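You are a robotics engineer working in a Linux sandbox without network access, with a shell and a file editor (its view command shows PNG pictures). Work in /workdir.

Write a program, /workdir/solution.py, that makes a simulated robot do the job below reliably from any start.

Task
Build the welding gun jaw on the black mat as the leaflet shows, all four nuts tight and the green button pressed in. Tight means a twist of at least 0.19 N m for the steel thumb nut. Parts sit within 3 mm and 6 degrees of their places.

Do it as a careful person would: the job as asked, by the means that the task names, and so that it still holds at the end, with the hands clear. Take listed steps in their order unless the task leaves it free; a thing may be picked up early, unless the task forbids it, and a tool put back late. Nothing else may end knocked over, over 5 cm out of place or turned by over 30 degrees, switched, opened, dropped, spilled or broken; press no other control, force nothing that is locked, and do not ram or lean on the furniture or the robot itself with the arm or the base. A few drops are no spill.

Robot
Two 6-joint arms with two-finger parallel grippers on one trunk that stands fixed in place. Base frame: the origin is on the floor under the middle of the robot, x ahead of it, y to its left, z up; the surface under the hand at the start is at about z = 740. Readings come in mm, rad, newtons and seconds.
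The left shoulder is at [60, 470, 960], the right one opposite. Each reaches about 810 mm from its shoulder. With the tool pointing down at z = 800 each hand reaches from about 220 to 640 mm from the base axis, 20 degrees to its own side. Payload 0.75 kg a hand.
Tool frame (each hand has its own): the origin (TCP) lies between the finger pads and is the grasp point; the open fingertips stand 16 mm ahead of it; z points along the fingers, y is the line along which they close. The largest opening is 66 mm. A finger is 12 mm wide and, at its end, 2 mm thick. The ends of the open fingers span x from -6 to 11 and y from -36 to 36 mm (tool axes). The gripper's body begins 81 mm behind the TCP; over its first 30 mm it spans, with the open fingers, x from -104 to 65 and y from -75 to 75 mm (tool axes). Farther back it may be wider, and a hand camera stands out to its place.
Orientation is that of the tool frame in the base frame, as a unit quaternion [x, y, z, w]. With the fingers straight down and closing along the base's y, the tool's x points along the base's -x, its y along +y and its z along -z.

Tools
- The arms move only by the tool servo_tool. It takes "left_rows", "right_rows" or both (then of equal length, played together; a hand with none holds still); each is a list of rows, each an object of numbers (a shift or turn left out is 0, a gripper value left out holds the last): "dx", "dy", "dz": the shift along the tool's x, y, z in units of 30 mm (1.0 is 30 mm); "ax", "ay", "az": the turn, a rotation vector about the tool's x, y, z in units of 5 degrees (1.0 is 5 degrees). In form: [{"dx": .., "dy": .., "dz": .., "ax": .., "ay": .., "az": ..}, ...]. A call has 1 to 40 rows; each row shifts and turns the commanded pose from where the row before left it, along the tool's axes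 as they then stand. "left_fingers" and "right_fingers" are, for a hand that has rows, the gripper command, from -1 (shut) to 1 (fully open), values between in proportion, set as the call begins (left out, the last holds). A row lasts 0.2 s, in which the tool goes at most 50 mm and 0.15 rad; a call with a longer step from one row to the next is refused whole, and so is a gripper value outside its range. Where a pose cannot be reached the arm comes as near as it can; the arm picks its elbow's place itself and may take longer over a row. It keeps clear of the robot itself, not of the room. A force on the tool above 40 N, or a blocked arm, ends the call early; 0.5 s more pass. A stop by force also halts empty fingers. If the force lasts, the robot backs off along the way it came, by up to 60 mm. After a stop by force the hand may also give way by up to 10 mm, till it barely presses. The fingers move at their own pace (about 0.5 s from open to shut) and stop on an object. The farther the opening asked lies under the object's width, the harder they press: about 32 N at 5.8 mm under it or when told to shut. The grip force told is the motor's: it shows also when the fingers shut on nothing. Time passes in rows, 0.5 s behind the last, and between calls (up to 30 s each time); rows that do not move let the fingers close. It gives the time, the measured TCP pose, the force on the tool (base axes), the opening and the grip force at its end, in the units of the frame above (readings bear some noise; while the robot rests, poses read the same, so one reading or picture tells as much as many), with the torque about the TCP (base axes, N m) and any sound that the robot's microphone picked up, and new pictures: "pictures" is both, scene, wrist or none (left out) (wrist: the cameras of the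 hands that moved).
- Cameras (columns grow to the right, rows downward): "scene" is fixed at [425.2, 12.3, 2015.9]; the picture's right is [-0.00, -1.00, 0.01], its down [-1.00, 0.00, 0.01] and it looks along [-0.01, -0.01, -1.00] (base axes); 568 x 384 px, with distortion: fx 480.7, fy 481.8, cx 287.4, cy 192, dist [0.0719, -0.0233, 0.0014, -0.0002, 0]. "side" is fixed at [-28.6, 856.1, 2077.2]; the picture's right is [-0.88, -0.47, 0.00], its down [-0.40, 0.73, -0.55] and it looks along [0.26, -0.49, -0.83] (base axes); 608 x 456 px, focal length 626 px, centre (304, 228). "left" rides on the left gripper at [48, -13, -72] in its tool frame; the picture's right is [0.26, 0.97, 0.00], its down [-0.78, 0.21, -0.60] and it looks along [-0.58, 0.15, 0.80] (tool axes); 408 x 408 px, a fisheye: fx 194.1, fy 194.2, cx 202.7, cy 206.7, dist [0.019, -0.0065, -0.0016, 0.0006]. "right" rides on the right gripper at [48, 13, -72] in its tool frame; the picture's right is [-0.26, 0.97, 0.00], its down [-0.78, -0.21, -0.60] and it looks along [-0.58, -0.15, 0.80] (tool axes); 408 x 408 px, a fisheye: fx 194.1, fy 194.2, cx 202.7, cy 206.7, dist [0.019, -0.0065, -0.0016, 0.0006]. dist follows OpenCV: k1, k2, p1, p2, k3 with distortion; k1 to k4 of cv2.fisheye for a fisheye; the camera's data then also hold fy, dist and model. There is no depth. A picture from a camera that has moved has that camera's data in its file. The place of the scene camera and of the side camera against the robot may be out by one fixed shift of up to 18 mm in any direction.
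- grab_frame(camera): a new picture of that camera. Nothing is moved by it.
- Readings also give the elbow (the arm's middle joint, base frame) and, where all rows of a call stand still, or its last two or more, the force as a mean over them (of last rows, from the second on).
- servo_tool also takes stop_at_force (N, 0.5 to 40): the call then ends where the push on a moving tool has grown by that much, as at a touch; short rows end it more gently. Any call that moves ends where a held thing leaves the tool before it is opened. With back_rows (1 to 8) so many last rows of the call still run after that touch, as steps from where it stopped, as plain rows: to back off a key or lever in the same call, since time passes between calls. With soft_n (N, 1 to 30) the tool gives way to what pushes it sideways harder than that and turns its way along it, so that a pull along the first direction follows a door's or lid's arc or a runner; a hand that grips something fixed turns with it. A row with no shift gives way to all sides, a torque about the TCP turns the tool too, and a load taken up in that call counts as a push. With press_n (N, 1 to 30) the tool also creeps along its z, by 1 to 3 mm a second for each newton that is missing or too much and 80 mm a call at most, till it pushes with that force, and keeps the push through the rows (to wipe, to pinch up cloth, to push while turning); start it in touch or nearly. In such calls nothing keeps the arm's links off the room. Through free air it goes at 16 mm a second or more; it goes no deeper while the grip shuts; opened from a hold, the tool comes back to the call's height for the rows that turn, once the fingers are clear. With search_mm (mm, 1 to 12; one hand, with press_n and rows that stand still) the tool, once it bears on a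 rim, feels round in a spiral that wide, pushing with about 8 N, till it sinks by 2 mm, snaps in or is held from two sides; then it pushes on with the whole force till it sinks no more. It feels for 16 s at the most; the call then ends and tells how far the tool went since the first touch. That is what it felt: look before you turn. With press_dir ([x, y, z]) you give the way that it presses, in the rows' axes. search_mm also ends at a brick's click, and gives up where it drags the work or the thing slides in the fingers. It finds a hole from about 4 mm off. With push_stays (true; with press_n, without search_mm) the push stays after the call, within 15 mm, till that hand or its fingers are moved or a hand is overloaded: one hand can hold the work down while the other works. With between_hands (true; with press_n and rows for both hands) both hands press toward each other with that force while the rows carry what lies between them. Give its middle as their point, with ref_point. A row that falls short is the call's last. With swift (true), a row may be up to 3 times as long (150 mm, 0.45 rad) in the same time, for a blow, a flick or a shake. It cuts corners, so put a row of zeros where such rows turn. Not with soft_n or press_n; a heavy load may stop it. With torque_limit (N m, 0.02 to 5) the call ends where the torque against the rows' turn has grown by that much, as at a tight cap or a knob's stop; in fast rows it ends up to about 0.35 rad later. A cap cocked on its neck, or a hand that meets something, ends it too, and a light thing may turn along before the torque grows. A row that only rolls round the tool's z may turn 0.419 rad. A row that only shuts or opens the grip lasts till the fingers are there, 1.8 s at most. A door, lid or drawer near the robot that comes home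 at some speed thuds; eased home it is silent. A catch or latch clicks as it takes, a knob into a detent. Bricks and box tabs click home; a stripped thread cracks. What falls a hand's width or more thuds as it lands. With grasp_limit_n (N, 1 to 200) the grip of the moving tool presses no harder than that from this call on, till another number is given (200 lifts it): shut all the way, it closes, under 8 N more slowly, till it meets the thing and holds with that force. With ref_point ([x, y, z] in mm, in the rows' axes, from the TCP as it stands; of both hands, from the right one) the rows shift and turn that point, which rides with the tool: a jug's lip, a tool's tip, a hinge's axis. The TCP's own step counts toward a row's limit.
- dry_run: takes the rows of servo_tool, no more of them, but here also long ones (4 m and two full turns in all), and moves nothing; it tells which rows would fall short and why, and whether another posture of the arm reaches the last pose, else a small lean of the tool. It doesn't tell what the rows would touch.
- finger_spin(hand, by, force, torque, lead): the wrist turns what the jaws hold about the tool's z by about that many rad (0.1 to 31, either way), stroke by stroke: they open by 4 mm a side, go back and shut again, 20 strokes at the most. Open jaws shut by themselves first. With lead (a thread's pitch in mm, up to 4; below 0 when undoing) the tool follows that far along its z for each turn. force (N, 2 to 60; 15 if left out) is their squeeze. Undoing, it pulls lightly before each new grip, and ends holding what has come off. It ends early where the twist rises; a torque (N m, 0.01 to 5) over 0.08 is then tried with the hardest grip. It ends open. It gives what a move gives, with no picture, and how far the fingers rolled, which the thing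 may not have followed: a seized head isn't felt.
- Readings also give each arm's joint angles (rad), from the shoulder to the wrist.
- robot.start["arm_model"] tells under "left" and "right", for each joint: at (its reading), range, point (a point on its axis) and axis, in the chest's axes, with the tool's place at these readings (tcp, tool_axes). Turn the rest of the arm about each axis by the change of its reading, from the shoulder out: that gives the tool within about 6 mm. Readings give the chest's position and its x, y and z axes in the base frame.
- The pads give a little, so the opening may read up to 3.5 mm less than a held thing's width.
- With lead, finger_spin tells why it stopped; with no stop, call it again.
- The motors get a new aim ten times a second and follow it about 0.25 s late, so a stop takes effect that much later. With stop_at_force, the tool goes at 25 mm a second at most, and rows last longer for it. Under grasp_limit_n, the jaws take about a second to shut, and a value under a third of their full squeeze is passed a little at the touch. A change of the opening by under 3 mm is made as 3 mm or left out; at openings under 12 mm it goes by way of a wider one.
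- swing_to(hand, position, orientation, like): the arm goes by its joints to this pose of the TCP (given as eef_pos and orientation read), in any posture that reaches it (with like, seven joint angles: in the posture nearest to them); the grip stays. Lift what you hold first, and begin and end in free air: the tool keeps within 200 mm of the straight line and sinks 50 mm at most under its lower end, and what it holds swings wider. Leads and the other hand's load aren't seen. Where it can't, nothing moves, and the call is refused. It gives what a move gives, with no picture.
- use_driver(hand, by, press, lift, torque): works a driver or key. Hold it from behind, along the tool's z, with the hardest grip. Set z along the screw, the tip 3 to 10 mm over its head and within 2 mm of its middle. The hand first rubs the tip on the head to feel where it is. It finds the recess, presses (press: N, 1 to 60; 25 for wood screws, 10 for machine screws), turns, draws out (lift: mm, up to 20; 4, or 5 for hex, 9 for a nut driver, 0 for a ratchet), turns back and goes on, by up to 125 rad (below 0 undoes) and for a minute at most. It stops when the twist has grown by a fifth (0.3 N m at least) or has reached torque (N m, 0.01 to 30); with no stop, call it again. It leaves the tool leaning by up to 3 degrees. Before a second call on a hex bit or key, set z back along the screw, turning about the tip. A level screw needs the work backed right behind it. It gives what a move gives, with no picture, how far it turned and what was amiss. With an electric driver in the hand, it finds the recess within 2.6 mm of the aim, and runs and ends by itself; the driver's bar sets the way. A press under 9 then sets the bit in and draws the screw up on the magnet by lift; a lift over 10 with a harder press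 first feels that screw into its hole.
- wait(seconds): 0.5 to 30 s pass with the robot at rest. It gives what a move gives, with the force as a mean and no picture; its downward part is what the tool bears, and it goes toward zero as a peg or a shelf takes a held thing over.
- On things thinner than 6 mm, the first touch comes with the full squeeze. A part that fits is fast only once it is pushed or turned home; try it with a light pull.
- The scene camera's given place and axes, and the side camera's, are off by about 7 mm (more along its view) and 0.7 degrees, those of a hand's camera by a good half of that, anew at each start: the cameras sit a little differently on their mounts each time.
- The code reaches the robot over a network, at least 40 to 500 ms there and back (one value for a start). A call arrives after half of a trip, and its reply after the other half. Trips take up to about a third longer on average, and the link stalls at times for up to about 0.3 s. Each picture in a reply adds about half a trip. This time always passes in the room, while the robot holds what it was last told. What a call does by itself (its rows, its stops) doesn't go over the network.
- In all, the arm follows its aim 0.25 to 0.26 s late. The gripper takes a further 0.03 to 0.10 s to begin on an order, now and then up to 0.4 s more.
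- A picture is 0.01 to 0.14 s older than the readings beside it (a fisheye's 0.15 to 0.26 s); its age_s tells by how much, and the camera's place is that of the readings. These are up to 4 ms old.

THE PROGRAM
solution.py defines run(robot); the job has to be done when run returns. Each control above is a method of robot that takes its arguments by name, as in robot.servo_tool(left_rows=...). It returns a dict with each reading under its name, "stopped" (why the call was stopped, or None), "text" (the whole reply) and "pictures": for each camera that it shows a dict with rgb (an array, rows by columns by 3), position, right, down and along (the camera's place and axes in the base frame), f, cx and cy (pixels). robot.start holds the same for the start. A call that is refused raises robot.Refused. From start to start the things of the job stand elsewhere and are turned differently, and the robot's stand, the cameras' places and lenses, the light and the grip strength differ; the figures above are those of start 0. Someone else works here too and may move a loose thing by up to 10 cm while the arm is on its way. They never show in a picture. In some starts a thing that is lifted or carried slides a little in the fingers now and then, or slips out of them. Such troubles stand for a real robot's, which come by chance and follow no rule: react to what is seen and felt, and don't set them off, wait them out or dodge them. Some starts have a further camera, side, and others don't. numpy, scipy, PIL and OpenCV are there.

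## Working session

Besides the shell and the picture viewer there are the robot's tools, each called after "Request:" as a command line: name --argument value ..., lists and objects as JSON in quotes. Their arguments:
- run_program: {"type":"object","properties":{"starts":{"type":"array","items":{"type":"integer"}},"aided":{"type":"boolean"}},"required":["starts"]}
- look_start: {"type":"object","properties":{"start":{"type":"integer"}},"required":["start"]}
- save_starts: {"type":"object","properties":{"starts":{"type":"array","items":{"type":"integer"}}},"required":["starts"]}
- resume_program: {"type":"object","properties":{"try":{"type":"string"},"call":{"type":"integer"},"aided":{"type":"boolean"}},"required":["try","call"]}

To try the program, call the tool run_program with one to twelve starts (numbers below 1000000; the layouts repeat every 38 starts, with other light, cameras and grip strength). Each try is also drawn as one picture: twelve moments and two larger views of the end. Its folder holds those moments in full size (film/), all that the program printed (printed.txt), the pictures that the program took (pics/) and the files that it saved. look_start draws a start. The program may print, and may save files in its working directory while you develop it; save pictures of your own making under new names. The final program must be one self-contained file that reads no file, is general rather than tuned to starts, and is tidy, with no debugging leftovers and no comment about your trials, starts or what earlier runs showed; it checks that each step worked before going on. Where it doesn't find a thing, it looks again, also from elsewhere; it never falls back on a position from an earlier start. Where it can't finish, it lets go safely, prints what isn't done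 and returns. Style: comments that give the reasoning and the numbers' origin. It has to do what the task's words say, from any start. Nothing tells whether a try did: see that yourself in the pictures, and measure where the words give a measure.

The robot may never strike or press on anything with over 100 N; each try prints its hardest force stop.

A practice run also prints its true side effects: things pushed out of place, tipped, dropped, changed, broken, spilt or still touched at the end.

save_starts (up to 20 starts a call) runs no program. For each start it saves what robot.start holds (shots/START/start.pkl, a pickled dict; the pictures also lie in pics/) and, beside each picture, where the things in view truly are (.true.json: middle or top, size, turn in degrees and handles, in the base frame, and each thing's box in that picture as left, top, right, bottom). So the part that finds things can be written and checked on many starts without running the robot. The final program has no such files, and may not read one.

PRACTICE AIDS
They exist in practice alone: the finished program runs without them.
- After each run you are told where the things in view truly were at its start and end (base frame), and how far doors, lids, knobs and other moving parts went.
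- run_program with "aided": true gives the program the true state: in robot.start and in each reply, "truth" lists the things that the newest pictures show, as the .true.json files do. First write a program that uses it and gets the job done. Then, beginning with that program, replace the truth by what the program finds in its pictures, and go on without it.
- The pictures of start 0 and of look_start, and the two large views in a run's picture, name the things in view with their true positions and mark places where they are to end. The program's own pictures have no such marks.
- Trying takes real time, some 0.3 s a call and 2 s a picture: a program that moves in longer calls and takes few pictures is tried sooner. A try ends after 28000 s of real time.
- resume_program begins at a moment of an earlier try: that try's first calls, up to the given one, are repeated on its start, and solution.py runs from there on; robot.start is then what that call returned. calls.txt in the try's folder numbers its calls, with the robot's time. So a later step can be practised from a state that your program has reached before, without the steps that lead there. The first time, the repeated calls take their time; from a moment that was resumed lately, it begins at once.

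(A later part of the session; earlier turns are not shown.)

Request:
run_program --starts '[82,84,87,91,93,94,98,100,102,103,110,111]'

```text
start 82: the program ran to its end; ended at 2250 s after 737 calls; force stops 0; side effects: none; picture: runs/056_start82/film.png
truly, at the start (base frame, mm): brown insulating strip middle [307.0, -250.0, 755.0], turned -90.0 degrees; white insulating sleeve middle [639.0, 220.0, 755.0], turned 105.0 degrees; white thrust washer middle [580.0, 437.0, 769.0], turned -90.0 degrees; brown insulating washer middle [580.0, 287.0, 768.0], turned -90.0 degrees; brown insulating strip middle [365.0, -250.0, 755.0], turned -90.0 degrees; white insulating sleeve middle [387.0, 485.0, 755.0], turned -54.0 degrees; white thrust washer middle [580.0, 362.0, 769.0], turned -90.0 degrees; brown insulating washer middle [525.0, 287.0, 768.0], turned -90.0 degrees; straight copper arm middle [343.0, 45.0, 749.0], turned -90.0 degrees; brass pivot bush middle [375.0, 67.0, 755.0], turned -80.0 degrees; hooked copper arm middle [292.0, 394.0, 749.0], turned -94.0 degrees; small air cylinder middle [425.0, -257.0, 754.0], turned -90.0 degrees; steel link pin middle [465.0, 542.0, 751.0], turned 25.0 degrees; black spacer middle [571.0, 499.0, 749.0], turned 36.0 degrees; blue handle plate middle [580.0, -290.0, 760.0], turned 101.0 degrees; green trigger button middle [567.0, 231.0, 749.0], turned 88.0 degrees
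truly, at the end (base frame, mm): brown insulating strip middle [458.0, 126.0, 778.0], turned -91.0 degrees; white insulating sleeve middle [458.0, 174.0, 766.0], turned 156.0 degrees; brown insulating washer middle [456.0, 80.0, 791.0], turned -120.0 degrees; brown insulating strip middle [457.0, 128.0, 754.0], turned -91.0 degrees; white insulating sleeve middle [457.0, 79.0, 766.0], turned -69.0 degrees; white thrust washer middle [507.0, 54.0, 754.0], turned -121.0 degrees; brown insulating washer middle [457.0, 174.0, 791.0], turned -106.0 degrees; straight copper arm middle [464.0, 47.0, 766.0], turned -91.0 degrees; brass pivot bush middle [506.0, 54.0, 766.0], turned -76.0 degrees; hooked copper arm middle [528.0, 15.0, 766.0], turned -91.0 degrees; small air cylinder middle [557.0, 116.0, 765.0], turned -91.0 degrees; steel link pin middle [556.0, 53.0, 769.0], turned 128.0 degrees; black spacer middle [557.0, 178.0, 772.0], turned -37.0 degrees; blue handle plate middle [508.0, 112.0, 801.0], turned -90.0 degrees; green trigger button middle [552.0, 123.0, 792.0], turned 132.0 degrees; steel thumb nut middle [456.0, 79.0, 802.0], turned 153.0 degrees
end 2250 [] [0.27, 0.25, 0.29, 0.26]

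start 84: the program ran to its end; ended at 1328 s after 328 calls; force stops 0; side effects: none; picture: runs/056_start84/film.png
truly, at the start (base frame, mm): brown insulating strip middle [262.0, -240.0, 755.0], turned -100.0 degrees; white insulating sleeve middle [345.0, 139.0, 755.0], turned -148.0 degrees; white thrust washer middle [530.0, 387.0, 769.0], turned -90.0 degrees; brown insulating washer middle [530.0, 237.0, 768.0], turned -90.0 degrees; brown insulating strip middle [320.0, -251.0, 755.0], turned -100.0 degrees; white insulating sleeve middle [225.0, 384.0, 773.0], turned -166.0 degrees; white thrust washer middle [530.0, 312.0, 769.0], turned -90.0 degrees; brown insulating washer middle [475.0, 237.0, 768.0], turned -90.0 degrees; straight copper arm middle [292.0, -5.0, 749.0], turned -90.0 degrees; brass pivot bush middle [601.0, 296.0, 755.0], turned 29.0 degrees; hooked copper arm middle [257.0, 348.0, 749.0], turned -90.0 degrees; small air cylinder middle [383.0, -336.0, 754.0], turned -88.0 degrees; steel link pin middle [646.0, 417.0, 751.0], turned -162.0 degrees; black spacer middle [320.0, 173.0, 749.0], turned 72.0 degrees; blue handle plate middle [510.0, -342.0, 760.0], turned -74.0 degrees; green trigger button middle [283.0, 168.0, 749.0], turned 112.0 degrees
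truly, at the end (base frame, mm): brown insulating strip middle [262.0, -240.0, 755.0], turned -100.0 degrees; white insulating sleeve middle [405.0, 119.0, 766.0], turned -149.0 degrees; white thrust washer middle [530.0, 387.0, 769.0], turned -90.0 degrees; brown insulating washer middle [530.0, 237.0, 768.0], turned -90.0 degrees; brown insulating strip middle [320.0, -251.0, 755.0], turned -100.0 degrees; white insulating sleeve middle [225.0, 384.0, 773.0], turned -166.0 degrees; white thrust washer middle [530.0, 312.0, 769.0], turned -90.0 degrees; brown insulating washer middle [475.0, 237.0, 768.0], turned -90.0 degrees; straight copper arm middle [292.0, -5.0, 749.0], turned -90.0 degrees; brass pivot bush middle [455.0, -1.0, 766.0], turned -16.0 degrees; hooked copper arm middle [257.0, 348.0, 749.0], turned -90.0 degrees; small air cylinder middle [383.0, -336.0, 754.0], turned -88.0 degrees; steel link pin middle [646.0, 417.0, 751.0], turned -162.0 degrees; black spacer middle [320.0, 173.0, 749.0], turned 72.0 degrees; blue handle plate middle [510.0, -342.0, 760.0], turned -74.0 degrees; green trigger button middle [283.0, 168.0, 749.0], turned 112.0 degrees
                                                                                                                                                             ^^^^^^^^^^^^^^^^^^^
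<run_path>.Abort: time

start 87: the program ran to its end; ended at 3530 s after 1000 calls; force stops 0; side effects: gun nut2 is still touched; picture: runs/056_start87/film.png
truly, at the start (base frame, mm): brown insulating strip middle [349.0, -219.0, 755.0], turned -93.0 degrees; white insulating sleeve middle [719.0, 424.0, 755.0], turned 65.0 degrees; white thrust washer middle [630.0, 437.0, 769.0], turned -90.0 degrees; brown insulating washer middle [630.0, 287.0, 768.0], turned -90.0 degrees; brown insulating strip middle [406.0, -221.0, 755.0], turned -93.0 degrees; white insulating sleeve middle [578.0, 493.0, 755.0], turned 125.0 degrees; white thrust washer middle [630.0, 362.0, 769.0], turned -90.0 degrees; brown insulating washer middle [575.0, 287.0, 768.0], turned -90.0 degrees; straight copper arm middle [359.0, 35.0, 749.0], turned -86.0 degrees; brass pivot bush middle [447.0, 101.0, 755.0], turned 156.0 degrees; hooked copper arm middle [380.0, 357.0, 749.0], turned -90.0 degrees; small air cylinder middle [473.0, -237.0, 754.0], turned -88.0 degrees; steel link pin middle [508.0, 539.0, 751.0], turned 18.0 degrees; black spacer middle [371.0, 190.0, 749.0], turned -67.0 degrees; blue handle plate middle [631.0, -266.0, 760.0], turned 171.0 degrees; green trigger button middle [713.0, 485.0, 749.0], turned 93.0 degrees
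truly, at the end (base frame, mm): brown insulating strip middle [464.0, 161.0, 778.0], turned 77.0 degrees; white insulating sleeve middle [474.0, 207.0, 766.0], turned -36.0 degrees; white thrust washer middle [496.0, 78.0, 778.0], turned -164.0 degrees; brown insulating washer middle [452.0, 114.0, 791.0], turned -119.0 degrees; brown insulating strip middle [465.0, 161.0, 754.0], turned 77.0 degrees; white insulating sleeve middle [453.0, 114.0, 766.0], turned 54.0 degrees; white thrust washer middle [495.0, 79.0, 754.0], turned -136.0 degrees; brown insulating washer middle [474.0, 207.0, 791.0], turned 0.0 degrees; straight copper arm middle [452.0, 81.0, 766.0], turned -104.0 degrees; brass pivot bush middle [496.0, 79.0, 766.0], turned 91.0 degrees; hooked copper arm middle [507.0, 36.0, 766.0], turned -105.0 degrees; small air cylinder middle [558.0, 128.0, 765.0], turned -104.0 degrees; steel link pin middle [543.0, 66.0, 769.0], turned -100.0 degrees; black spacer middle [573.0, 188.0, 772.0], turned 40.0 degrees; blue handle plate middle [510.0, 134.0, 801.0], turned -103.0 degrees; green trigger button middle [713.0, 485.0, 749.0], turned 93.0 degrees
                                                                                                                                                             ^^^^^^^^^^^^^^^^^^^
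<run_path>.Abort: time

start 91: the program ran to its end; ended at 2330 s after 774 calls; force stops 0; side effects: none; picture: runs/056_start91/film.png
truly, at the start (base frame, mm): brown insulating strip middle [315.0, -299.0, 755.0], turned -87.0 degrees; white insulating sleeve middle [543.0, 254.0, 773.0], turned -103.0 degrees; white thrust washer middle [580.0, 437.0, 769.0], turned -90.0 degrees; brown insulating washer middle [580.0, 287.0, 768.0], turned -90.0 degrees; brown insulating strip middle [373.0, -295.0, 755.0], turned -87.0 degrees; white insulating sleeve middle [631.0, 235.0, 755.0], turned 130.0 degrees; white thrust washer middle [580.0, 362.0, 769.0], turned -90.0 degrees; brown insulating washer middle [525.0, 287.0, 768.0], turned -90.0 degrees; straight copper arm middle [384.0, 40.0, 749.0], turned -95.0 degrees; brass pivot bush middle [484.0, 254.0, 773.0], turned -174.0 degrees; hooked copper arm middle [328.0, 382.0, 749.0], turned -88.0 degrees; small air cylinder middle [482.0, -262.0, 754.0], turned -53.0 degrees; steel link pin middle [545.0, 545.0, 751.0], turned 78.0 degrees; black spacer middle [439.0, 488.0, 749.0], turned 52.0 degrees; blue handle plate middle [644.0, -349.0, 760.0], turned 100.0 degrees; green trigger button middle [335.0, 221.0, 749.0], turned -90.0 degrees
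truly, at the end (base frame, mm): brown insulating strip middle [455.0, 125.0, 778.0], turned -90.0 degrees; white insulating sleeve middle [455.0, 173.0, 766.0], turned -113.0 degrees; white thrust washer middle [505.0, 52.0, 778.0], turned -164.0 degrees; brown insulating washer middle [455.0, 78.0, 791.0], turned -121.0 degrees; brown insulating strip middle [456.0, 126.0, 754.0], turned -90.0 degrees; white thrust washer middle [505.0, 53.0, 754.0], turned -120.0 degrees; brown insulating washer middle [454.0, 172.0, 791.0], turned -166.0 degrees; straight copper arm middle [461.0, 44.0, 766.0], turned -91.0 degrees; brass pivot bush middle [505.0, 53.0, 766.0], turned 165.0 degrees; hooked copper arm middle [527.0, 14.0, 766.0], turned -91.0 degrees; small air cylinder middle [555.0, 116.0, 765.0], turned -90.0 degrees; steel link pin middle [555.0, 52.0, 769.0], turned -178.0 degrees; black spacer middle [555.0, 178.0, 772.0], turned -97.0 degrees; blue handle plate middle [507.0, 111.0, 801.0], turned -90.0 degrees; green trigger button middle [551.0, 123.0, 792.0], turned -75.0 degrees; steel thumb nut middle [555.0, 178.0, 797.0], turned -11.0 degrees
end 2330 [] [0.36, 0.31, 0.36, 0.33]

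start 93: the program ran to its end; ended at 2572 s after 824 calls; force stops 0; side effects: none; picture: runs/056_start93/film.png
truly, at the start (base frame, mm): brown insulating strip middle [305.0, -205.0, 755.0], turned -77.0 degrees; white insulating sleeve middle [265.0, 347.0, 755.0], turned 109.0 degrees; white thrust washer middle [580.0, 437.0, 769.0], turned -90.0 degrees; brown insulating washer middle [580.0, 287.0, 768.0], turned -90.0 degrees; brown insulating strip middle [361.0, -192.0, 755.0], turned -77.0 degrees; white insulating sleeve middle [297.0, 317.0, 746.0], turned -43.0 degrees; white thrust washer middle [580.0, 362.0, 769.0], turned -90.0 degrees; brown insulating washer middle [525.0, 287.0, 768.0], turned -90.0 degrees; straight copper arm middle [339.0, 61.0, 749.0], turned -110.0 degrees; brass pivot bush middle [481.0, 356.0, 773.0], turned -38.0 degrees; hooked copper arm middle [330.0, 357.0, 749.0], turned -90.0 degrees; small air cylinder middle [462.0, -227.0, 754.0], turned -90.0 degrees; steel link pin middle [430.0, 540.0, 751.0], turned -65.0 degrees; black spacer middle [488.0, 543.0, 749.0], turned -47.0 degrees; blue handle plate middle [649.0, -326.0, 760.0], turned 115.0 degrees; green trigger button middle [550.0, 240.0, 749.0], turned -46.0 degrees
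truly, at the end (base frame, mm): brown insulating strip middle [456.0, 122.0, 778.0], turned -90.0 degrees; white insulating sleeve middle [455.0, 76.0, 766.0], turned 113.0 degrees; white thrust washer middle [505.0, 51.0, 778.0], turned 150.0 degrees; brown insulating washer middle [455.0, 75.0, 791.0], turned -107.0 degrees; white insulating sleeve middle [455.0, 171.0, 766.0], turned 23.0 degrees; white thrust washer middle [505.0, 51.0, 754.0], turned -119.0 degrees; brown insulating washer middle [455.0, 170.0, 791.0], turned -93.0 degrees; straight copper arm middle [462.0, 44.0, 766.0], turned -90.0 degrees; brass pivot bush middle [505.0, 51.0, 766.0], turned 99.0 degrees; hooked copper arm middle [527.0, 12.0, 766.0], turned -91.0 degrees; small air cylinder middle [554.0, 114.0, 765.0], turned -90.0 degrees; steel link pin middle [555.0, 50.0, 769.0], turned -35.0 degrees; black spacer middle [554.0, 176.0, 772.0], turned -138.0 degrees; blue handle plate middle [506.0, 109.0, 801.0], turned -90.0 degrees; green trigger button middle [550.0, 120.0, 792.0], turned 29.0 degrees; steel thumb nut middle [454.0, 171.0, 802.0], turned -63.0 degrees
end 2572 [] [0.3, 0.36, 0.29, 0.33]

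start 94: the program ran to its end; ended at 2442 s after 780 calls; force stops 0; side effects: none; picture: runs/056_start94/film.png
truly, at the start (base frame, mm): brown insulating strip middle [247.0, -265.0, 755.0], turned -78.0 degrees; white insulating sleeve middle [566.0, 224.0, 773.0], turned 73.0 degrees; white thrust washer middle [530.0, 387.0, 769.0], turned -90.0 degrees; brown insulating washer middle [530.0, 237.0, 768.0], turned -90.0 degrees; brown insulating strip middle [304.0, -253.0, 755.0], turned -78.0 degrees; white insulating sleeve middle [428.0, 370.0, 773.0], turned 14.0 degrees; white thrust washer middle [530.0, 312.0, 769.0], turned -90.0 degrees; brown insulating washer middle [475.0, 237.0, 768.0], turned -90.0 degrees; straight copper arm middle [281.0, 1.0, 749.0], turned -78.0 degrees; brass pivot bush middle [225.0, 310.0, 755.0], turned -159.0 degrees; hooked copper arm middle [280.0, 307.0, 749.0], turned -90.0 degrees; small air cylinder middle [370.0, -325.0, 754.0], turned 84.0 degrees; steel link pin middle [294.0, 516.0, 751.0], turned -165.0 degrees; black spacer middle [297.0, 464.0, 749.0], turned -31.0 degrees; blue handle plate middle [551.0, -367.0, 760.0], turned -140.0 degrees; green trigger button middle [599.0, 185.0, 749.0], turned 89.0 degrees
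truly, at the end (base frame, mm): brown insulating strip middle [406.0, 74.0, 778.0], turned -90.0 degrees; white insulating sleeve middle [405.0, 121.0, 766.0], turned 68.0 degrees; white thrust washer middle [456.0, 2.0, 778.0], turned -149.0 degrees; brown insulating washer middle [405.0, 26.0, 791.0], turned -136.0 degrees; brown insulating strip middle [405.0, 75.0, 754.0], turned 90.0 degrees; white thrust washer middle [456.0, 2.0, 754.0], turned -119.0 degrees; brown insulating washer middle [404.0, 121.0, 791.0], turned -120.0 degrees; straight copper arm middle [413.0, -6.0, 766.0], turned -90.0 degrees; brass pivot bush middle [456.0, 2.0, 766.0], turned -23.0 degrees; hooked copper arm middle [478.0, -37.0, 766.0], turned -90.0 degrees; small air cylinder middle [505.0, 65.0, 765.0], turned -89.0 degrees; steel link pin middle [506.0, 2.0, 769.0], turned -74.0 degrees; black spacer middle [504.0, 127.0, 772.0], turned -104.0 degrees; blue handle plate middle [457.0, 59.0, 801.0], turned -90.0 degrees; green trigger button middle [501.0, 71.0, 792.0], turned 92.0 degrees; steel thumb nut middle [505.0, 127.0, 797.0], turned -14.0 degrees
end 2442 [] [0.24, 0.23, 0.24, 0.25]

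start 98: the program ran to its end; ended at 2202 s after 643 calls; force stops 0; side effects: none; picture: runs/056_start98/film.png
truly, at the start (base frame, mm): brown insulating strip middle [286.0, -233.0, 755.0], turned -80.0 degrees; white insulating sleeve middle [551.0, 487.0, 755.0], turned 9.0 degrees; white thrust washer middle [530.0, 437.0, 769.0], turned -90.0 degrees; brown insulating washer middle [530.0, 287.0, 768.0], turned -90.0 degrees; brown insulating strip middle [343.0, -224.0, 755.0], turned -80.0 degrees; white insulating sleeve middle [578.0, 417.0, 755.0], turned -69.0 degrees; white thrust washer middle [530.0, 362.0, 769.0], turned -90.0 degrees; brown insulating washer middle [475.0, 287.0, 768.0], turned -90.0 degrees; straight copper arm middle [285.0, 39.0, 749.0], turned -90.0 degrees; brass pivot bush middle [337.0, 172.0, 749.0], turned -91.0 degrees; hooked copper arm middle [263.0, 359.0, 749.0], turned -90.0 degrees; small air cylinder middle [427.0, -303.0, 754.0], turned -87.0 degrees; steel link pin middle [579.0, 212.0, 751.0], turned 0.0 degrees; black spacer middle [609.0, 486.0, 749.0], turned -144.0 degrees; blue handle plate middle [558.0, -302.0, 760.0], turned 11.0 degrees; green trigger button middle [620.0, 379.0, 749.0], turned 151.0 degrees
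truly, at the end (base frame, mm): brown insulating strip middle [377.0, 143.0, 784.0], turned -87.0 degrees; white insulating sleeve middle [379.0, 97.0, 766.0], turned -111.0 degrees; white thrust washer middle [431.0, 73.0, 780.0], turned -161.0 degrees; brown insulating washer middle [530.0, 287.0, 768.0], turned -90.0 degrees; brown insulating strip middle [378.0, 146.0, 754.0], turned -89.0 degrees; white insulating sleeve middle [376.0, 192.0, 766.0], turned -111.0 degrees; white thrust washer middle [430.0, 75.0, 754.0], turned -117.0 degrees; brown insulating washer middle [475.0, 287.0, 768.0], turned -90.0 degrees; straight copper arm middle [386.0, 64.0, 764.0], turned -89.0 degrees; brass pivot bush middle [430.0, 74.0, 766.0], turned 79.0 degrees; hooked copper arm middle [454.0, 38.0, 763.0], turned -86.0 degrees; small air cylinder middle [477.0, 140.0, 765.0], turned -89.0 degrees; steel link pin middle [579.0, 212.0, 751.0], turned 0.0 degrees; black spacer middle [475.0, 201.0, 772.0], turned 145.0 degrees; blue handle plate middle [558.0, -302.0, 760.0], turned 11.0 degrees; green trigger button middle [620.0, 379.0, 749.0], turned 151.0 degrees
                                                                                                                                                             ^^^^^^^^^^^^^^^^^^^
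<run_path>.Abort: time

start 100: the program ran to its end; ended at 3032 s after 849 calls; force stops 0; side effects: none; picture: runs/056_start100/film.png
truly, at the start (base frame, mm): brown insulating strip middle [311.0, -372.0, 755.0], turned -88.0 degrees; white insulating sleeve middle [301.0, 266.0, 773.0], turned 158.0 degrees; white thrust washer middle [584.0, 326.0, 769.0], turned -90.0 degrees; brown insulating washer middle [583.0, 176.0, 768.0], turned -90.0 degrees; brown insulating strip middle [369.0, -370.0, 755.0], turned -88.0 degrees; white insulating sleeve middle [484.0, 271.0, 773.0], turned -157.0 degrees; white thrust washer middle [583.0, 251.0, 769.0], turned -90.0 degrees; brown insulating washer middle [528.0, 176.0, 768.0], turned -90.0 degrees; straight copper arm middle [325.0, -95.0, 749.0], turned -84.0 degrees; brass pivot bush middle [663.0, 187.0, 755.0], turned 8.0 degrees; hooked copper arm middle [327.0, 254.0, 749.0], turned -84.0 degrees; small air cylinder middle [468.0, -405.0, 754.0], turned -59.0 degrees; steel link pin middle [487.0, 422.0, 751.0], turned 89.0 degrees; black spacer middle [341.0, 41.0, 749.0], turned -83.0 degrees; blue handle plate middle [635.0, -394.0, 760.0], turned 11.0 degrees; green trigger button middle [678.0, 356.0, 749.0], turned -139.0 degrees
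truly, at the end (base frame, mm): brown insulating strip middle [456.0, 25.0, 778.0], turned -91.0 degrees; white insulating sleeve middle [455.0, -24.0, 766.0], turned -68.0 degrees; white thrust washer middle [505.0, -49.0, 778.0], turned -136.0 degrees; brown insulating washer middle [455.0, -23.0, 791.0], turned -152.0 degrees; brown insulating strip middle [455.0, 24.0, 754.0], turned 89.0 degrees; white insulating sleeve middle [456.0, 72.0, 766.0], turned -158.0 degrees; white thrust washer middle [505.0, -48.0, 754.0], turned -154.0 degrees; brown insulating washer middle [455.0, 72.0, 791.0], turned -137.0 degrees; straight copper arm middle [462.0, -56.0, 766.0], turned -91.0 degrees; brass pivot bush middle [505.0, -48.0, 766.0], turned 15.0 degrees; hooked copper arm middle [526.0, -87.0, 766.0], turned -91.0 degrees; small air cylinder middle [555.0, 15.0, 765.0], turned -90.0 degrees; steel link pin middle [555.0, -49.0, 769.0], turned -4.0 degrees; black spacer middle [556.0, 76.0, 772.0], turned 46.0 degrees; blue handle plate middle [506.0, 10.0, 801.0], turned -91.0 degrees; green trigger button middle [550.0, 21.0, 792.0], turned 161.0 degrees
end 3032 [] [0.34, 0.38, 0.37, 0.37]

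start 102: the program ran to its end; ended at 1322 s after 345 calls; force stops 0; side effects: none; picture: runs/056_start102/film.png
truly, at the start (base frame, mm): brown insulating strip middle [244.0, -259.0, 755.0], turned -85.0 degrees; white insulating sleeve middle [329.0, 349.0, 755.0], turned 100.0 degrees; white thrust washer middle [530.0, 437.0, 769.0], turned -90.0 degrees; brown insulating washer middle [530.0, 287.0, 768.0], turned -90.0 degrees; brown insulating strip middle [301.0, -254.0, 755.0], turned -85.0 degrees; white insulating sleeve middle [206.0, 314.0, 755.0], turned 109.0 degrees; white thrust washer middle [530.0, 362.0, 769.0], turned -90.0 degrees; brown insulating washer middle [475.0, 287.0, 768.0], turned -90.0 degrees; straight copper arm middle [326.0, 22.0, 749.0], turned -92.0 degrees; brass pivot bush middle [434.0, 242.0, 755.0], turned -102.0 degrees; hooked copper arm middle [280.0, 357.0, 749.0], turned -90.0 degrees; small air cylinder middle [380.0, -246.0, 754.0], turned -89.0 degrees; steel link pin middle [585.0, 126.0, 751.0], turned 154.0 degrees; black spacer middle [386.0, 269.0, 767.0], turned -122.0 degrees; blue handle plate middle [492.0, -295.0, 760.0], turned 91.0 degrees; green trigger button middle [590.0, 455.0, 749.0], turned -132.0 degrees
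truly, at the end (base frame, mm): brown insulating strip middle [244.0, -259.0, 755.0], turned -85.0 degrees; white insulating sleeve middle [405.0, 170.0, 766.0], turned 55.0 degrees; white thrust washer middle [530.0, 437.0, 769.0], turned -90.0 degrees; brown insulating washer middle [530.0, 287.0, 768.0], turned -90.0 degrees; brown insulating strip middle [301.0, -254.0, 755.0], turned -85.0 degrees; white insulating sleeve middle [206.0, 314.0, 755.0], turned 109.0 degrees; white thrust washer middle [530.0, 362.0, 769.0], turned -90.0 degrees; brown insulating washer middle [475.0, 287.0, 768.0], turned -90.0 degrees; straight copper arm middle [326.0, 22.0, 749.0], turned -92.0 degrees; brass pivot bush middle [455.0, 50.0, 766.0], turned -57.0 degrees; hooked copper arm middle [280.0, 357.0, 749.0], turned -90.0 degrees; small air cylinder middle [380.0, -246.0, 754.0], turned -89.0 degrees; steel link pin middle [585.0, 126.0, 751.0], turned 154.0 degrees; black spacer middle [386.0, 269.0, 767.0], turned -122.0 degrees; blue handle plate middle [492.0, -295.0, 760.0], turned 91.0 degrees; green trigger button middle [590.0, 455.0, 749.0], turned -132.0 degrees
                                                                                                                                                             ^^^^^^^^^^^^^^^^^^^
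<run_path>.Abort: time

start 103: the program ran to its end; ended at 2315 s after 817 calls; force stops 0; side effects: none; picture: runs/056_start103/film.png
truly, at the start (base frame, mm): brown insulating strip middle [297.0, -289.0, 755.0], turned -100.0 degrees; white insulating sleeve middle [312.0, 296.0, 746.0], turned 175.0 degrees; white thrust washer middle [580.0, 437.0, 769.0], turned -90.0 degrees; brown insulating washer middle [580.0, 287.0, 768.0], turned -90.0 degrees; brown insulating strip middle [354.0, -300.0, 755.0], turned -100.0 degrees; white insulating sleeve middle [651.0, 471.0, 755.0], turned 71.0 degrees; white thrust washer middle [580.0, 362.0, 769.0], turned -90.0 degrees; brown insulating washer middle [525.0, 287.0, 768.0], turned -90.0 degrees; straight copper arm middle [370.0, 5.0, 749.0], turned -100.0 degrees; brass pivot bush middle [285.0, 323.0, 749.0], turned -50.0 degrees; hooked copper arm middle [330.0, 357.0, 749.0], turned -90.0 degrees; small air cylinder middle [421.0, -280.0, 754.0], turned -98.0 degrees; steel link pin middle [505.0, 531.0, 751.0], turned 19.0 degrees; black spacer middle [362.0, 219.0, 749.0], turned -172.0 degrees; blue handle plate middle [560.0, -268.0, 760.0], turned 173.0 degrees; green trigger button middle [424.0, 232.0, 749.0], turned 53.0 degrees
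truly, at the end (base frame, mm): brown insulating strip middle [454.0, 126.0, 778.0], turned -90.0 degrees; white insulating sleeve middle [455.0, 173.0, 766.0], turned 23.0 degrees; white thrust washer middle [504.0, 52.0, 778.0], turned -159.0 degrees; brown insulating washer middle [454.0, 77.0, 791.0], turned -106.0 degrees; brown insulating strip middle [454.0, 126.0, 754.0], turned -89.0 degrees; white insulating sleeve middle [454.0, 78.0, 766.0], turned 23.0 degrees; brown insulating washer middle [454.0, 173.0, 791.0], turned -165.0 degrees; straight copper arm middle [463.0, 44.0, 766.0], turned -90.0 degrees; brass pivot bush middle [504.0, 52.0, 766.0], turned -98.0 degrees; hooked copper arm middle [526.0, 14.0, 766.0], turned -90.0 degrees; small air cylinder middle [554.0, 116.0, 765.0], turned -91.0 degrees; steel link pin middle [554.0, 52.0, 769.0], turned 139.0 degrees; black spacer middle [555.0, 177.0, 772.0], turned 157.0 degrees; blue handle plate middle [506.0, 110.0, 801.0], turned -90.0 degrees; green trigger button middle [550.0, 122.0, 792.0], turned 67.0 degrees; steel thumb nut middle [555.0, 177.0, 797.0], turned -76.0 degrees
end 2315 [] [0.24, 0.27, 0.34, 0.31]

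start 110: the program ran to its end; ended at 2768 s after 874 calls; force stops 0; side effects: none; picture: runs/056_start110/film.png
truly, at the start (base frame, mm): brown insulating strip middle [353.0, -397.0, 755.0], turned -88.0 degrees; white insulating sleeve middle [718.0, 320.0, 755.0], turned 125.0 degrees; white thrust washer middle [630.0, 337.0, 769.0], turned -90.0 degrees; brown insulating washer middle [630.0, 187.0, 768.0], turned -90.0 degrees; brown insulating strip middle [411.0, -395.0, 755.0], turned -88.0 degrees; white insulating sleeve middle [432.0, 262.0, 755.0], turned 14.0 degrees; white thrust washer middle [630.0, 262.0, 769.0], turned -90.0 degrees; brown insulating washer middle [575.0, 187.0, 768.0], turned -90.0 degrees; straight copper arm middle [392.0, -55.0, 749.0], turned -90.0 degrees; brass pivot bush middle [389.0, 203.0, 755.0], turned 61.0 degrees; hooked copper arm middle [357.0, 259.0, 749.0], turned -91.0 degrees; small air cylinder middle [372.0, -243.0, 754.0], turned -170.0 degrees; steel link pin middle [340.0, 27.0, 751.0], turned -107.0 degrees; black spacer middle [440.0, 104.0, 749.0], turned -41.0 degrees; blue handle plate middle [574.0, -323.0, 760.0], turned 180.0 degrees; green trigger button middle [659.0, 72.0, 749.0], turned -76.0 degrees
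truly, at the end (base frame, mm): brown insulating strip middle [505.0, 23.0, 778.0], turned 90.0 degrees; white insulating sleeve middle [504.0, -24.0, 766.0], turned 112.0 degrees; white thrust washer middle [554.0, -50.0, 778.0], turned -167.0 degrees; brown insulating washer middle [503.0, -24.0, 791.0], turned -106.0 degrees; brown insulating strip middle [504.0, 23.0, 754.0], turned 89.0 degrees; white insulating sleeve middle [504.0, 71.0, 766.0], turned -23.0 degrees; white thrust washer middle [554.0, -49.0, 754.0], turned -105.0 degrees; brown insulating washer middle [504.0, 71.0, 791.0], turned -108.0 degrees; straight copper arm middle [511.0, -57.0, 766.0], turned -90.0 degrees; brass pivot bush middle [554.0, -50.0, 766.0], turned -15.0 degrees; hooked copper arm middle [575.0, -89.0, 766.0], turned -91.0 degrees; small air cylinder middle [604.0, 13.0, 765.0], turned -90.0 degrees; steel link pin middle [605.0, -51.0, 769.0], turned -125.0 degrees; black spacer middle [604.0, 75.0, 772.0], turned -95.0 degrees; blue handle plate middle [555.0, 9.0, 801.0], turned -90.0 degrees; green trigger button middle [599.0, 21.0, 793.0], turned 151.0 degrees
end 2768 [] [0.28, 0.26, 0.33, 0.36]

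start 111: the program ran to its end; ended at 2329 s after 742 calls; force stops 1, the hardest at 40 N; side effects: none; picture: runs/056_start111/film.png
truly, at the start (base frame, mm): brown insulating strip middle [252.0, -300.0, 755.0], turned -89.0 degrees; white insulating sleeve middle [567.0, 118.0, 755.0], turned -73.0 degrees; white thrust washer middle [530.0, 437.0, 769.0], turned -90.0 degrees; brown insulating washer middle [530.0, 287.0, 768.0], turned -90.0 degrees; brown insulating strip middle [310.0, -300.0, 755.0], turned -89.0 degrees; white insulating sleeve middle [211.0, 181.0, 755.0], turned 81.0 degrees; white thrust washer middle [530.0, 362.0, 769.0], turned -90.0 degrees; brown insulating washer middle [475.0, 287.0, 768.0], turned -90.0 degrees; straight copper arm middle [325.0, 46.0, 749.0], turned -89.0 degrees; brass pivot bush middle [313.0, 391.0, 761.0], turned -139.0 degrees; hooked copper arm middle [280.0, 357.0, 749.0], turned -90.0 degrees; small air cylinder middle [410.0, -246.0, 754.0], turned -108.0 degrees; steel link pin middle [598.0, 343.0, 751.0], turned -105.0 degrees; black spacer middle [444.0, 496.0, 749.0], turned -87.0 degrees; blue handle plate middle [551.0, -266.0, 760.0], turned -87.0 degrees; green trigger button middle [217.0, 364.0, 749.0], turned -76.0 degrees
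truly, at the end (base frame, mm): brown insulating strip middle [404.0, 122.0, 778.0], turned 90.0 degrees; white insulating sleeve middle [403.0, 170.0, 766.0], turned 68.0 degrees; white thrust washer middle [454.0, 50.0, 778.0], turned 14.0 degrees; brown insulating washer middle [403.0, 75.0, 791.0], turned -121.0 degrees; brown insulating strip middle [403.0, 123.0, 754.0], turned -90.0 degrees; white insulating sleeve middle [404.0, 75.0, 766.0], turned -158.0 degrees; white thrust washer middle [454.0, 51.0, 754.0], turned -118.0 degrees; brown insulating washer middle [402.0, 170.0, 791.0], turned -124.0 degrees; straight copper arm middle [410.0, 42.0, 766.0], turned -90.0 degrees; brass pivot bush middle [454.0, 51.0, 766.0], turned 46.0 degrees; hooked copper arm middle [477.0, 13.0, 766.0], turned -89.0 degrees; small air cylinder middle [504.0, 115.0, 765.0], turned -90.0 degrees; steel link pin middle [504.0, 52.0, 769.0], turned -120.0 degrees; black spacer middle [502.0, 176.0, 772.0], turned 138.0 degrees; blue handle plate middle [455.0, 108.0, 801.0], turned -90.0 degrees; green trigger button middle [499.0, 120.0, 792.0], turned -135.0 degrees
end 2329 [] [0.32, 0.35, 0.32, 0.32]
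```

```bash
cd /workdir; cat tr.sh; ./tr.sh 056 | cut -c1-170
```

```text
#!/bin/bash
# troubles per run
for d in runs/$1_start${2:-*}; do echo "== $d"; awk '/ SEAT /{s=$4; w=$0} /TROUBLE/{m=$0; sub(/.*TROUBLE /,"",m); sub(/stopped in row [0-9]+ \((left|right) hand\): /,"",m); sub(/; the commanded.*/,"",m); sub(/hand was stopped: /,"",m); printf "%s%s s%s %s | ", $1,"]",s,m} END{print ""}' $d/log.txt | cut -c1-${3:-900}; done
== runs/056_start100

== runs/056_start102
[190] s the white sleeve was not found | 
== runs/056_start103
[264] s9 the air cylinder has moved | [666] s18 the hand does not get at the thumb nut | 
== runs/056_start110

== runs/056_start111
[144] s5 the left the held thing left the tool | [701] s19 the left the force on the tool passed its limit at 40 N (the readings are from after the stop) | 
== runs/056_start82

== runs/056_start84
[195] s the white sleeve was not found | 
== runs/056_start87
[184] s8 the right the held thing left the tool | [251] s9 the left the held thing left the tool | [560] s17 the thumb nut does not sit right | [729] s17 the thumb nut wa
== runs/056_start91
[270] s11 the link pin has swung so that its seat is out of reach | 
== runs/056_start93
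[491] s17 the hand does not get at the thumb nut | [600] s18 the hand does not get at the thumb nut | 
== runs/056_start94
[259] s12 the handle plate has moved | [296] s12 the left the held thing left the tool | [610] s18 the left the held thing left the tool | 
== runs/056_start98
[286] s10 the black spacer does not sit right | [447] s10 the black spacer was not found | [611] s10 the black spacer was not found | 
```

```bash
cd /workdir && cat seg.sh; grep -v "^ *\[[0-9]*\] *   o" runs/056_start84/log.txt | cut -c1-200 | head -120
```

```text
#!/bin/bash
# seg.sh run from to [all]
f=runs/$1/log.txt
awk -v a=$2 -v b=$3 '{c=substr($1,2)+0} c>=a&&c<=b' $f | grep -v "None stops so far" | ( [ -z "$4" ] && grep -v ' o[0-9]* [lr] ' || cat ) | cut -c1-${W:-170}
[28 94s] [('plate', [454, 58, 774]), ('mat', [453, -6, 741]), ('tray', [451, 311, 753]), ('arm', [288, -6, 749]), ('arm', [252, 349, 749]), ('plate', [510, -336, 759]), ('strip', [262, -242, 755]), ('
[29 129s]    o0 l 0.84 s0.6 n1 F[-7.66  0.4   0.62] w66.0 z809 cpu0.0
[30 133s]    o1 l 0.83 s1.0 n1 F[-6.53  1.21  0.21] w66.0 z811 cpu0.0
[30 133s]   confirm link pin True [642. 419. 751.] [('pin', 58, 0.95, 0), ('nut', 31, 0.29, 88)] cpu0.3
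[30 133s]   SEARCH white sleeve None
[31 140s]    o2 l 0.79 s1.0 n2 F[ 3.84 -1.77 -1.83] w66.0 z816 cpu0.0
[32 145s]    o3 l 0.89 s1.3 n4 F[ 0.21 -0.24  1.69] w66.0 z816 cpu0.0
[32 145s]   confirm white sleeve False [282. 386. 755.] [('pin', 16, 0.47, 141), ('pin', 16, 0.43, 60), ('pin', 14, 0.39, 83), ('pin', 11, 0.3, 70), ('nut', 8, 0.43, 62), ('nut', 4, 0.32, 63)] cpu1.0
[35 155s]    o4 r 0.65 s2.1 n4 F[-4.49 -1.17  0.84] w66.0 z817 cpu0.0
[36 159s]    o5 r 0.71 s1.4 n3 F[1.98 0.64 1.21] w66.0 z812 cpu0.0
[36 159s]   confirm white sleeve False [ 500. -316.  755.] [] cpu0.1
[39 170s]    o6 l 0.90 s1.5 n5 F[-0.03  0.    1.77] w66.0 z820 cpu0.0
[40 174s]    o7 l 0.88 s1.1 n5 F[ 4.03 -2.63 -1.46] w66.0 z821 cpu0.0
[40 174s]   confirm white sleeve False [416. 264. 763.] [('pin', 2, 0.41, 38), ('pin', 1, 0.26, 179), ('pin', 1, 0.49, 150)] cpu1.2
[43 186s]    o8 r 0.79 s4.5 n2 F[-5.15 -1.11  0.8 ] w66.0 z815 cpu0.0
[44 190s]    o9 r 0.77 s4.3 n2 F[-3.75 -2.    0.14] w66.0 z815 cpu0.0
[44 190s]   confirm white sleeve False [ 550. -314.  755.] [] cpu1.1
[45 194s]    o10 r 0.66 s3.0 n4 F[ 4.36  2.18 -1.51] w66.0 z815 cpu0.0
[46 198s]    o11 r 0.72 s2.0 n6 F[ 3.82  2.02 -1.69] w66.0 z816 cpu0.0
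[46 198s]   confirm white sleeve False [ 438. -272.  755.] [('pin', -3, 0.2, 81)] cpu0.9
[49 209s]    o12 l 0.86 s0.8 n4 F[ 1.23 -0.7   2.06] w66.0 z823 cpu0.0
[50 213s]    o13 l 0.84 s1.0 n5 F[ 1.44 -0.61  0.96] w66.0 z820 cpu0.0
[50 213s]   confirm white sleeve False [414. 338. 763.] [] cpu1.2
[53 226s]    o14 r 0.87 s1.5 n7 F[1.09 0.75 2.25] w66.0 z826 cpu0.1
[54 232s]    o15 r 0.85 s1.8 n6 F[-2.48 -3.41  0.16] w66.0 z824 cpu0.0
[54 232s]   confirm white sleeve False [ 274. -272.  763.] [('nut', 19, 0.41, 31), ('pin', 12, 0.41, 84), ('pin', 10, 0.59, 50), ('pin', 7, 0.47, 70), ('nut', 6, 0.29, 82)] cpu1.2
[55 240s]    o16 r 0.84 s1.4 n4 F[-2.9  -8.65  0.14] w66.0 z820 cpu0.0
[56 244s]    o17 r 0.91 s2.3 n5 F[0.55 1.5  0.77] w66.0 z817 cpu0.1
[56 244s]   confirm white sleeve False [286. 118. 763.] [('pin', 9, 0.51, 143), ('pin', 8, 0.48, 44), ('nut', 3, 0.31, 122)] cpu1.1
[59 256s]    o18 l 0.91 s1.3 n3 F[0.93 0.19 2.09] w66.0 z884 cpu0.0
[60 260s]    o19 l 0.89 s0.8 n3 F[ 5.24 -0.71 -0.24] w66.0 z883 cpu0.0
[61 264s]    o20 l 0.90 s0.8 n4 F[-4.79  2.67 -0.78] w66.0 z888 cpu0.0
[62 268s]    o21 l 0.93 s1.5 n5 F[-4.47  4.58 -0.24] w66.0 z886 cpu0.1
[63 273s]    o22 l 0.91 s1.0 n6 F[-6.34  9.38 -1.34] w66.0 z885 cpu0.1
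[64 275s]    o23 l 0.74 s1.3 n3 F[ 0.38 -0.34  1.37] w66.0 z887 cpu0.0
[65 280s]    o24 l 0.95 s0.9 n3 F[ 5.59 -4.26 -1.08] w66.0 z883 cpu0.0
[66 284s]    o25 l 0.90 s1.3 n4 F[ 5.24 -2.83 -0.47] w66.0 z885 cpu0.0
[67 288s]    o26 l 0.95 s1.2 n2 F[ 5.55 -0.98 -0.96] w66.0 z884 cpu0.0
[68 292s]    o27 l 0.88 s0.6 n1 F[-4.98 -0.99  0.13] w66.0 z887 cpu0.0
[69 294s]    o28 l 0.97 s1.1 n1 F[-5.18 -0.67  0.47] w66.0 z885 cpu0.0
[70 297s]    o29 l 0.97 s1.4 n2 F[ 3.61 -0.56  0.04] w66.0 z881 cpu0.0
[71 301s]    o30 l 0.99 s1.1 n2 F[-5.86  2.31 -0.26] w66.0 z886 cpu0.0
[72 304s]    o31 l 0.93 s1.1 n2 F[-6.25  4.64 -0.22] w66.0 z881 cpu0.0
[73 308s]    o32 l 0.96 s2.0 n2 F[-5.29  4.57  0.11] w66.0 z883 cpu0.0
[75 320s]    o33 l 0.94 s1.0 n6 F[ 2.49 -4.78 -0.92] w66.0 z887 cpu0.0
[76 324s]    o34 l 0.92 s1.2 n5 F[ 3.94 -5.07 -0.58] w66.0 z885 cpu0.1
[77 327s]    o35 l 0.93 s1.0 n5 F[ 4.13 -3.21 -0.43] w66.0 z885 cpu0.1
[78 332s]    o36 l 0.88 s1.0 n5 F[ 4.32 -1.43 -0.62] w66.0 z885 cpu0.1
[79 335s]    o37 l 0.91 s0.7 n2 F[-3.97 -1.15 -1.  ] w66.0 z890 cpu0.0
[82 345s]    o38 r 0.77 s1.6 n2 F[ 1.19 -0.22  2.18] w66.0 z886 cpu0.0
[83 348s]    o39 r 0.71 s1.2 n6 F[-4.29 -2.27 -0.35] w66.0 z886 cpu0.1
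[84 352s]    o40 r 0.80 s1.7 n7 F[-4.55 -3.74 -0.13] w66.0 z885 cpu0.1
[85 355s]    o41 r 0.82 s3.9 n3 F[-4.48 -3.16  0.2 ] w66.0 z882 cpu0.0
[86 359s]    o42 r 0.78 s2.8 n3 F[ 5.38  2.35 -0.8 ] w66.0 z888 cpu0.0
[87 363s]    o43 r 0.97 s2.1 n1 F[ 5.4   0.13 -0.71] w66.0 z884 cpu0.0
[88 366s]    o44 r False F[-4.66 -0.09  0.86] w66.0 z885 cpu0.0
[89 369s]    o45 r 1.00 s1.2 n1 F[-5.28 -1.64 -0.06] w66.0 z885 cpu0.0
[90 372s]    o46 r 0.90 s1.2 n2 F[-6.24 -4.01 -0.16] w66.0 z882 cpu0.0
[91 380s]    o47 r 0.91 s1.2 n7 F[ 3.84  3.8  -1.29] w66.0 z885 cpu0.1
[92 384s]    o48 r 0.83 s1.4 n6 F[ 3.81  2.59 -0.72] w66.0 z885 cpu0.0
[93 387s]    o49 r 0.72 s2.5 n5 F[ 4.33  0.35 -0.58] w66.0 z885 cpu0.0
[94 397s]    o50 r 0.64 s2.1 n4 F[-4.9  -1.54  0.11] w66.0 z836 cpu0.0
[95 401s]    o51 r 0.70 s1.8 n3 F[1.   0.02 1.36] w66.0 z832 cpu0.0
[95 401s]   confirm white sleeve False [ 492. -328.  773.] [] cpu0.2
[96 403s]    o52 r 0.67 s0.7 n3 F[ 3.99  1.45 -1.91] w66.0 z833 cpu0.0
[97 407s]    o53 r 0.65 s1.9 n4 F[-0.25  0.26 -1.83] w66.0 z834 cpu0.0
[97 407s]   confirm white sleeve False [ 498. -346.  773.] [] cpu0.1
[98 409s]    o54 r 0.65 s1.9 n2 F[-4.45 -0.7   1.05] w66.0 z815 cpu0.0
[99 413s]    o55 r 0.73 s3.9 n2 F[-3.98 -1.35  0.08] w66.0 z814 cpu0.0
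[99 413s]   confirm white sleeve False [ 526. -394.  755.] [] cpu0.2
[100 417s]    o56 r 0.77 s1.2 n5 F[ 2.09  3.04 -1.92] w66.0 z814 cpu0.0
[101 422s]    o57 r 0.82 s1.0 n7 F[ 2.69  3.13 -1.96] w66.0 z814 cpu0.1
[101 422s]   confirm white sleeve False [ 280. -212.  755.] [('pin', 5, 0.31, 80), ('nut', 2, 0.3, 54), ('nut', 0, 0.32, 127)] cpu1.3
[102 427s]    o58 r 0.75 s3.9 n2 F[-4.39 -0.26  0.15] w66.0 z816 cpu0.0
[103 431s]    o59 r 0.65 s2.3 n2 F[-3.49 -1.07  0.42] w66.0 z817 cpu0.0
[103 431s]   confirm white sleeve False [ 464. -422.  755.] [] cpu0.7
[104 434s]    o60 r 0.67 s3.1 n2 F[-4.29 -1.41  0.5 ] w66.0 z813 cpu0.0
[105 438s]    o61 r 0.60 s2.3 n4 F[ 4.42  1.08 -1.95] w66.0 z813 cpu0.0
[105 438s]   confirm white sleeve False [ 472. -390.  755.] [] cpu0.2
[106 444s]    o62 r 0.94 s1.4 n5 F[-3.94 -8.33 -0.54] w66.0 z834 cpu0.1
[107 448s]    o63 r 0.87 s1.8 n4 F[ 3.68 10.02 -0.71] w66.0 z837 cpu0.1
[107 448s]   confirm white sleeve False [282.  91. 777.] [] cpu0.7
[108 451s]    o64 r 0.87 s1.4 n6 F[ 2.47  7.08 -1.21] w66.0 z837 cpu0.0
[109 455s]    o65 r 0.94 s0.8 n5 F[ 2.38  5.77 -1.22] w66.0 z837 cpu0.0
[109 455s]   confirm white sleeve False [282.  61. 777.] [] cpu0.2
[110 457s]    o66 r 0.92 s1.2 n5 F[ 2.93  6.61 -1.39] w66.0 z839 cpu0.0
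[111 461s]    o67 r 0.89 s2.1 n8 F[ 2.14  5.53 -1.32] w66.0 z838 cpu0.1
[111 461s]   confirm white sleeve False [283.  31. 777.] [('nut', 13, 0.3, 126), ('nut', 13, 0.4, 62), ('pin', 13, 0.45, 151), ('pin', 11, 0.95, 29), ('nut', 3, 0.31, 62)] cpu1.2
[112 465s]    o68 r 0.86 s1.0 n8 F[ 2.39  6.66 -0.84] w66.0 z836 cpu0.1
[113 469s]    o69 r 0.93 s1.0 n5 F[ 1.09  2.3  -2.21] w66.0 z838 cpu0.0
[113 469s]   confirm white sleeve False [283.   1. 777.] [('pin', 3, 0.31, 96)] cpu0.8
[116 485s]    o70 l 0.87 s1.0 n3 F[ 3.9   0.46 -0.93] w66.0 z837 cpu0.0
[118 495s]    o71 l 0.85 s1.1 n2 F[-2.54  1.28  0.92] w66.0 z837 cpu0.0
[118 495s]   confirm white sleeve False [229. 445. 777.] [] cpu0.7
[119 498s]    o72 l 0.82 s1.2 n2 F[-3.18  1.98  0.15] w66.0 z838 cpu0.0
[121 508s]    o73 l 0.84 s1.0 n3 F[ 3.51 -0.86 -1.42] w66.0 z835 cpu0.0
[121 508s]   confirm white sleeve False [229. 415. 777.] [] cpu0.7
[122 511s]    o74 l 0.85 s0.9 n4 F[-3.45  1.41  0.22] w66.0 z835 cpu0.0
[124 521s]    o75 l 0.79 s1.1 n2 F[-2.54  2.61 -0.23] w66.0 z839 cpu0.0
[124 521s]   confirm white sleeve False [230. 385. 777.] [('spacer', 14, 0.61, 1), ('nut', 13, 0.42, 28), ('nut', 11, 0.69, 73), ('pin', 8, 0.65, 29), ('nut', 8, 0.5, 179), ('pin', 2, 0.32, 151)] cpu1
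[125 524s]    o76 l 0.80 s1.4 n2 F[-2.55  2.73  0.67] w66.0 z837 cpu0.0
[126 533s]    o77 l 0.89 s1.4 n5 F[ 3.5  -2.39 -1.48] w66.0 z834 cpu0.0
[126 533s]   confirm white sleeve False [230. 360. 777.] [('nut', 12, 0.36, 66), ('nut', 11, 0.32, 116), ('pin', 9, 0.39, 85), ('pin', 9, 0.36, 81), ('nut', 6, 0.38, 59)] cpu0.8
[129 544s]    o78 r 0.83 s3.7 n2 F[-5.04 -1.69  1.13] w66.0 z815 cpu0.0
[130 548s]    o79 r 0.70 s3.9 n3 F[-5.32 -2.85  0.17] w66.0 z814 cpu0.0
[130 548s]   confirm white sleeve False [ 538. -264.  755.] [] cpu1.2
[131 553s]    o80 r 0.83 s1.7 n6 F[ 2.51  3.86 -1.62] w66.0 z822 cpu0.1
[132 559s]    o81 r 0.81 s1.0 n7 F[ 2.01  2.76 -2.21] w66.0 z821 cpu0.1
[132 559s]   confirm white sleeve False [ 266. -192.  763.] [('pin', 1, 0.41, 35), ('washer', 0, 0.2, 57), ('washer', -7, 0.29, 37)] cpu1.0
[133 562s]    o82 r 0.80 s0.8 n7 F[ 2.46  3.12 -1.27] w66.0 z822 cpu0.0
[134 569s]    o83 r 0.87 s1.0 n5 F[-2.08 -3.95  0.23] w66.0 z826 cpu0.0
[134 569s]   confirm white sleeve False [ 252. -210.  763.] [('nut', 3, 0.34, 82)] cpu1.3
[135 576s]    o84 r 0.76 s1.1 n6 F[ 2.72  3.43 -1.67] w66.0 z816 cpu0.1
[136 580s]    o85 r 0.84 s0.8 n7 F[-0.01  0.4   0.92] w66.0 z815 cpu0.1
[136 580s]   confirm white sleeve False [ 304. -224.  755.] [('spacer', 11, 0.58, 69), ('spacer', 10, 0.49, 90), ('nut', 7, 0.29, 55), ('washer', 4, 0.42, 53), ('nut', -5, 0.29, 126)] cpu1.4
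[137 584s]    o86 r 0.67 s1.8 n6 F[-4.05 -1.4   0.35] w66.0 z815 cpu0.1
[138 588s]    o87 r 0.65 s1.7 n4 F[-3.25 -2.01 -0.13] w66.0 z815 cpu0.0
[138 588s]   confirm white sleeve False [ 444. -298.  755.] [] cpu0.8
[139 592s]    o88 r 0.62 s2.3 n2 F[ 3.01  0.49 -2.02] w66.0 z814 cpu0.0
[140 596s]    o89 r 0.75 s3.3 n2 F[ 1.33  0.48 -2.3 ] w66.0 z815 cpu0.0
```

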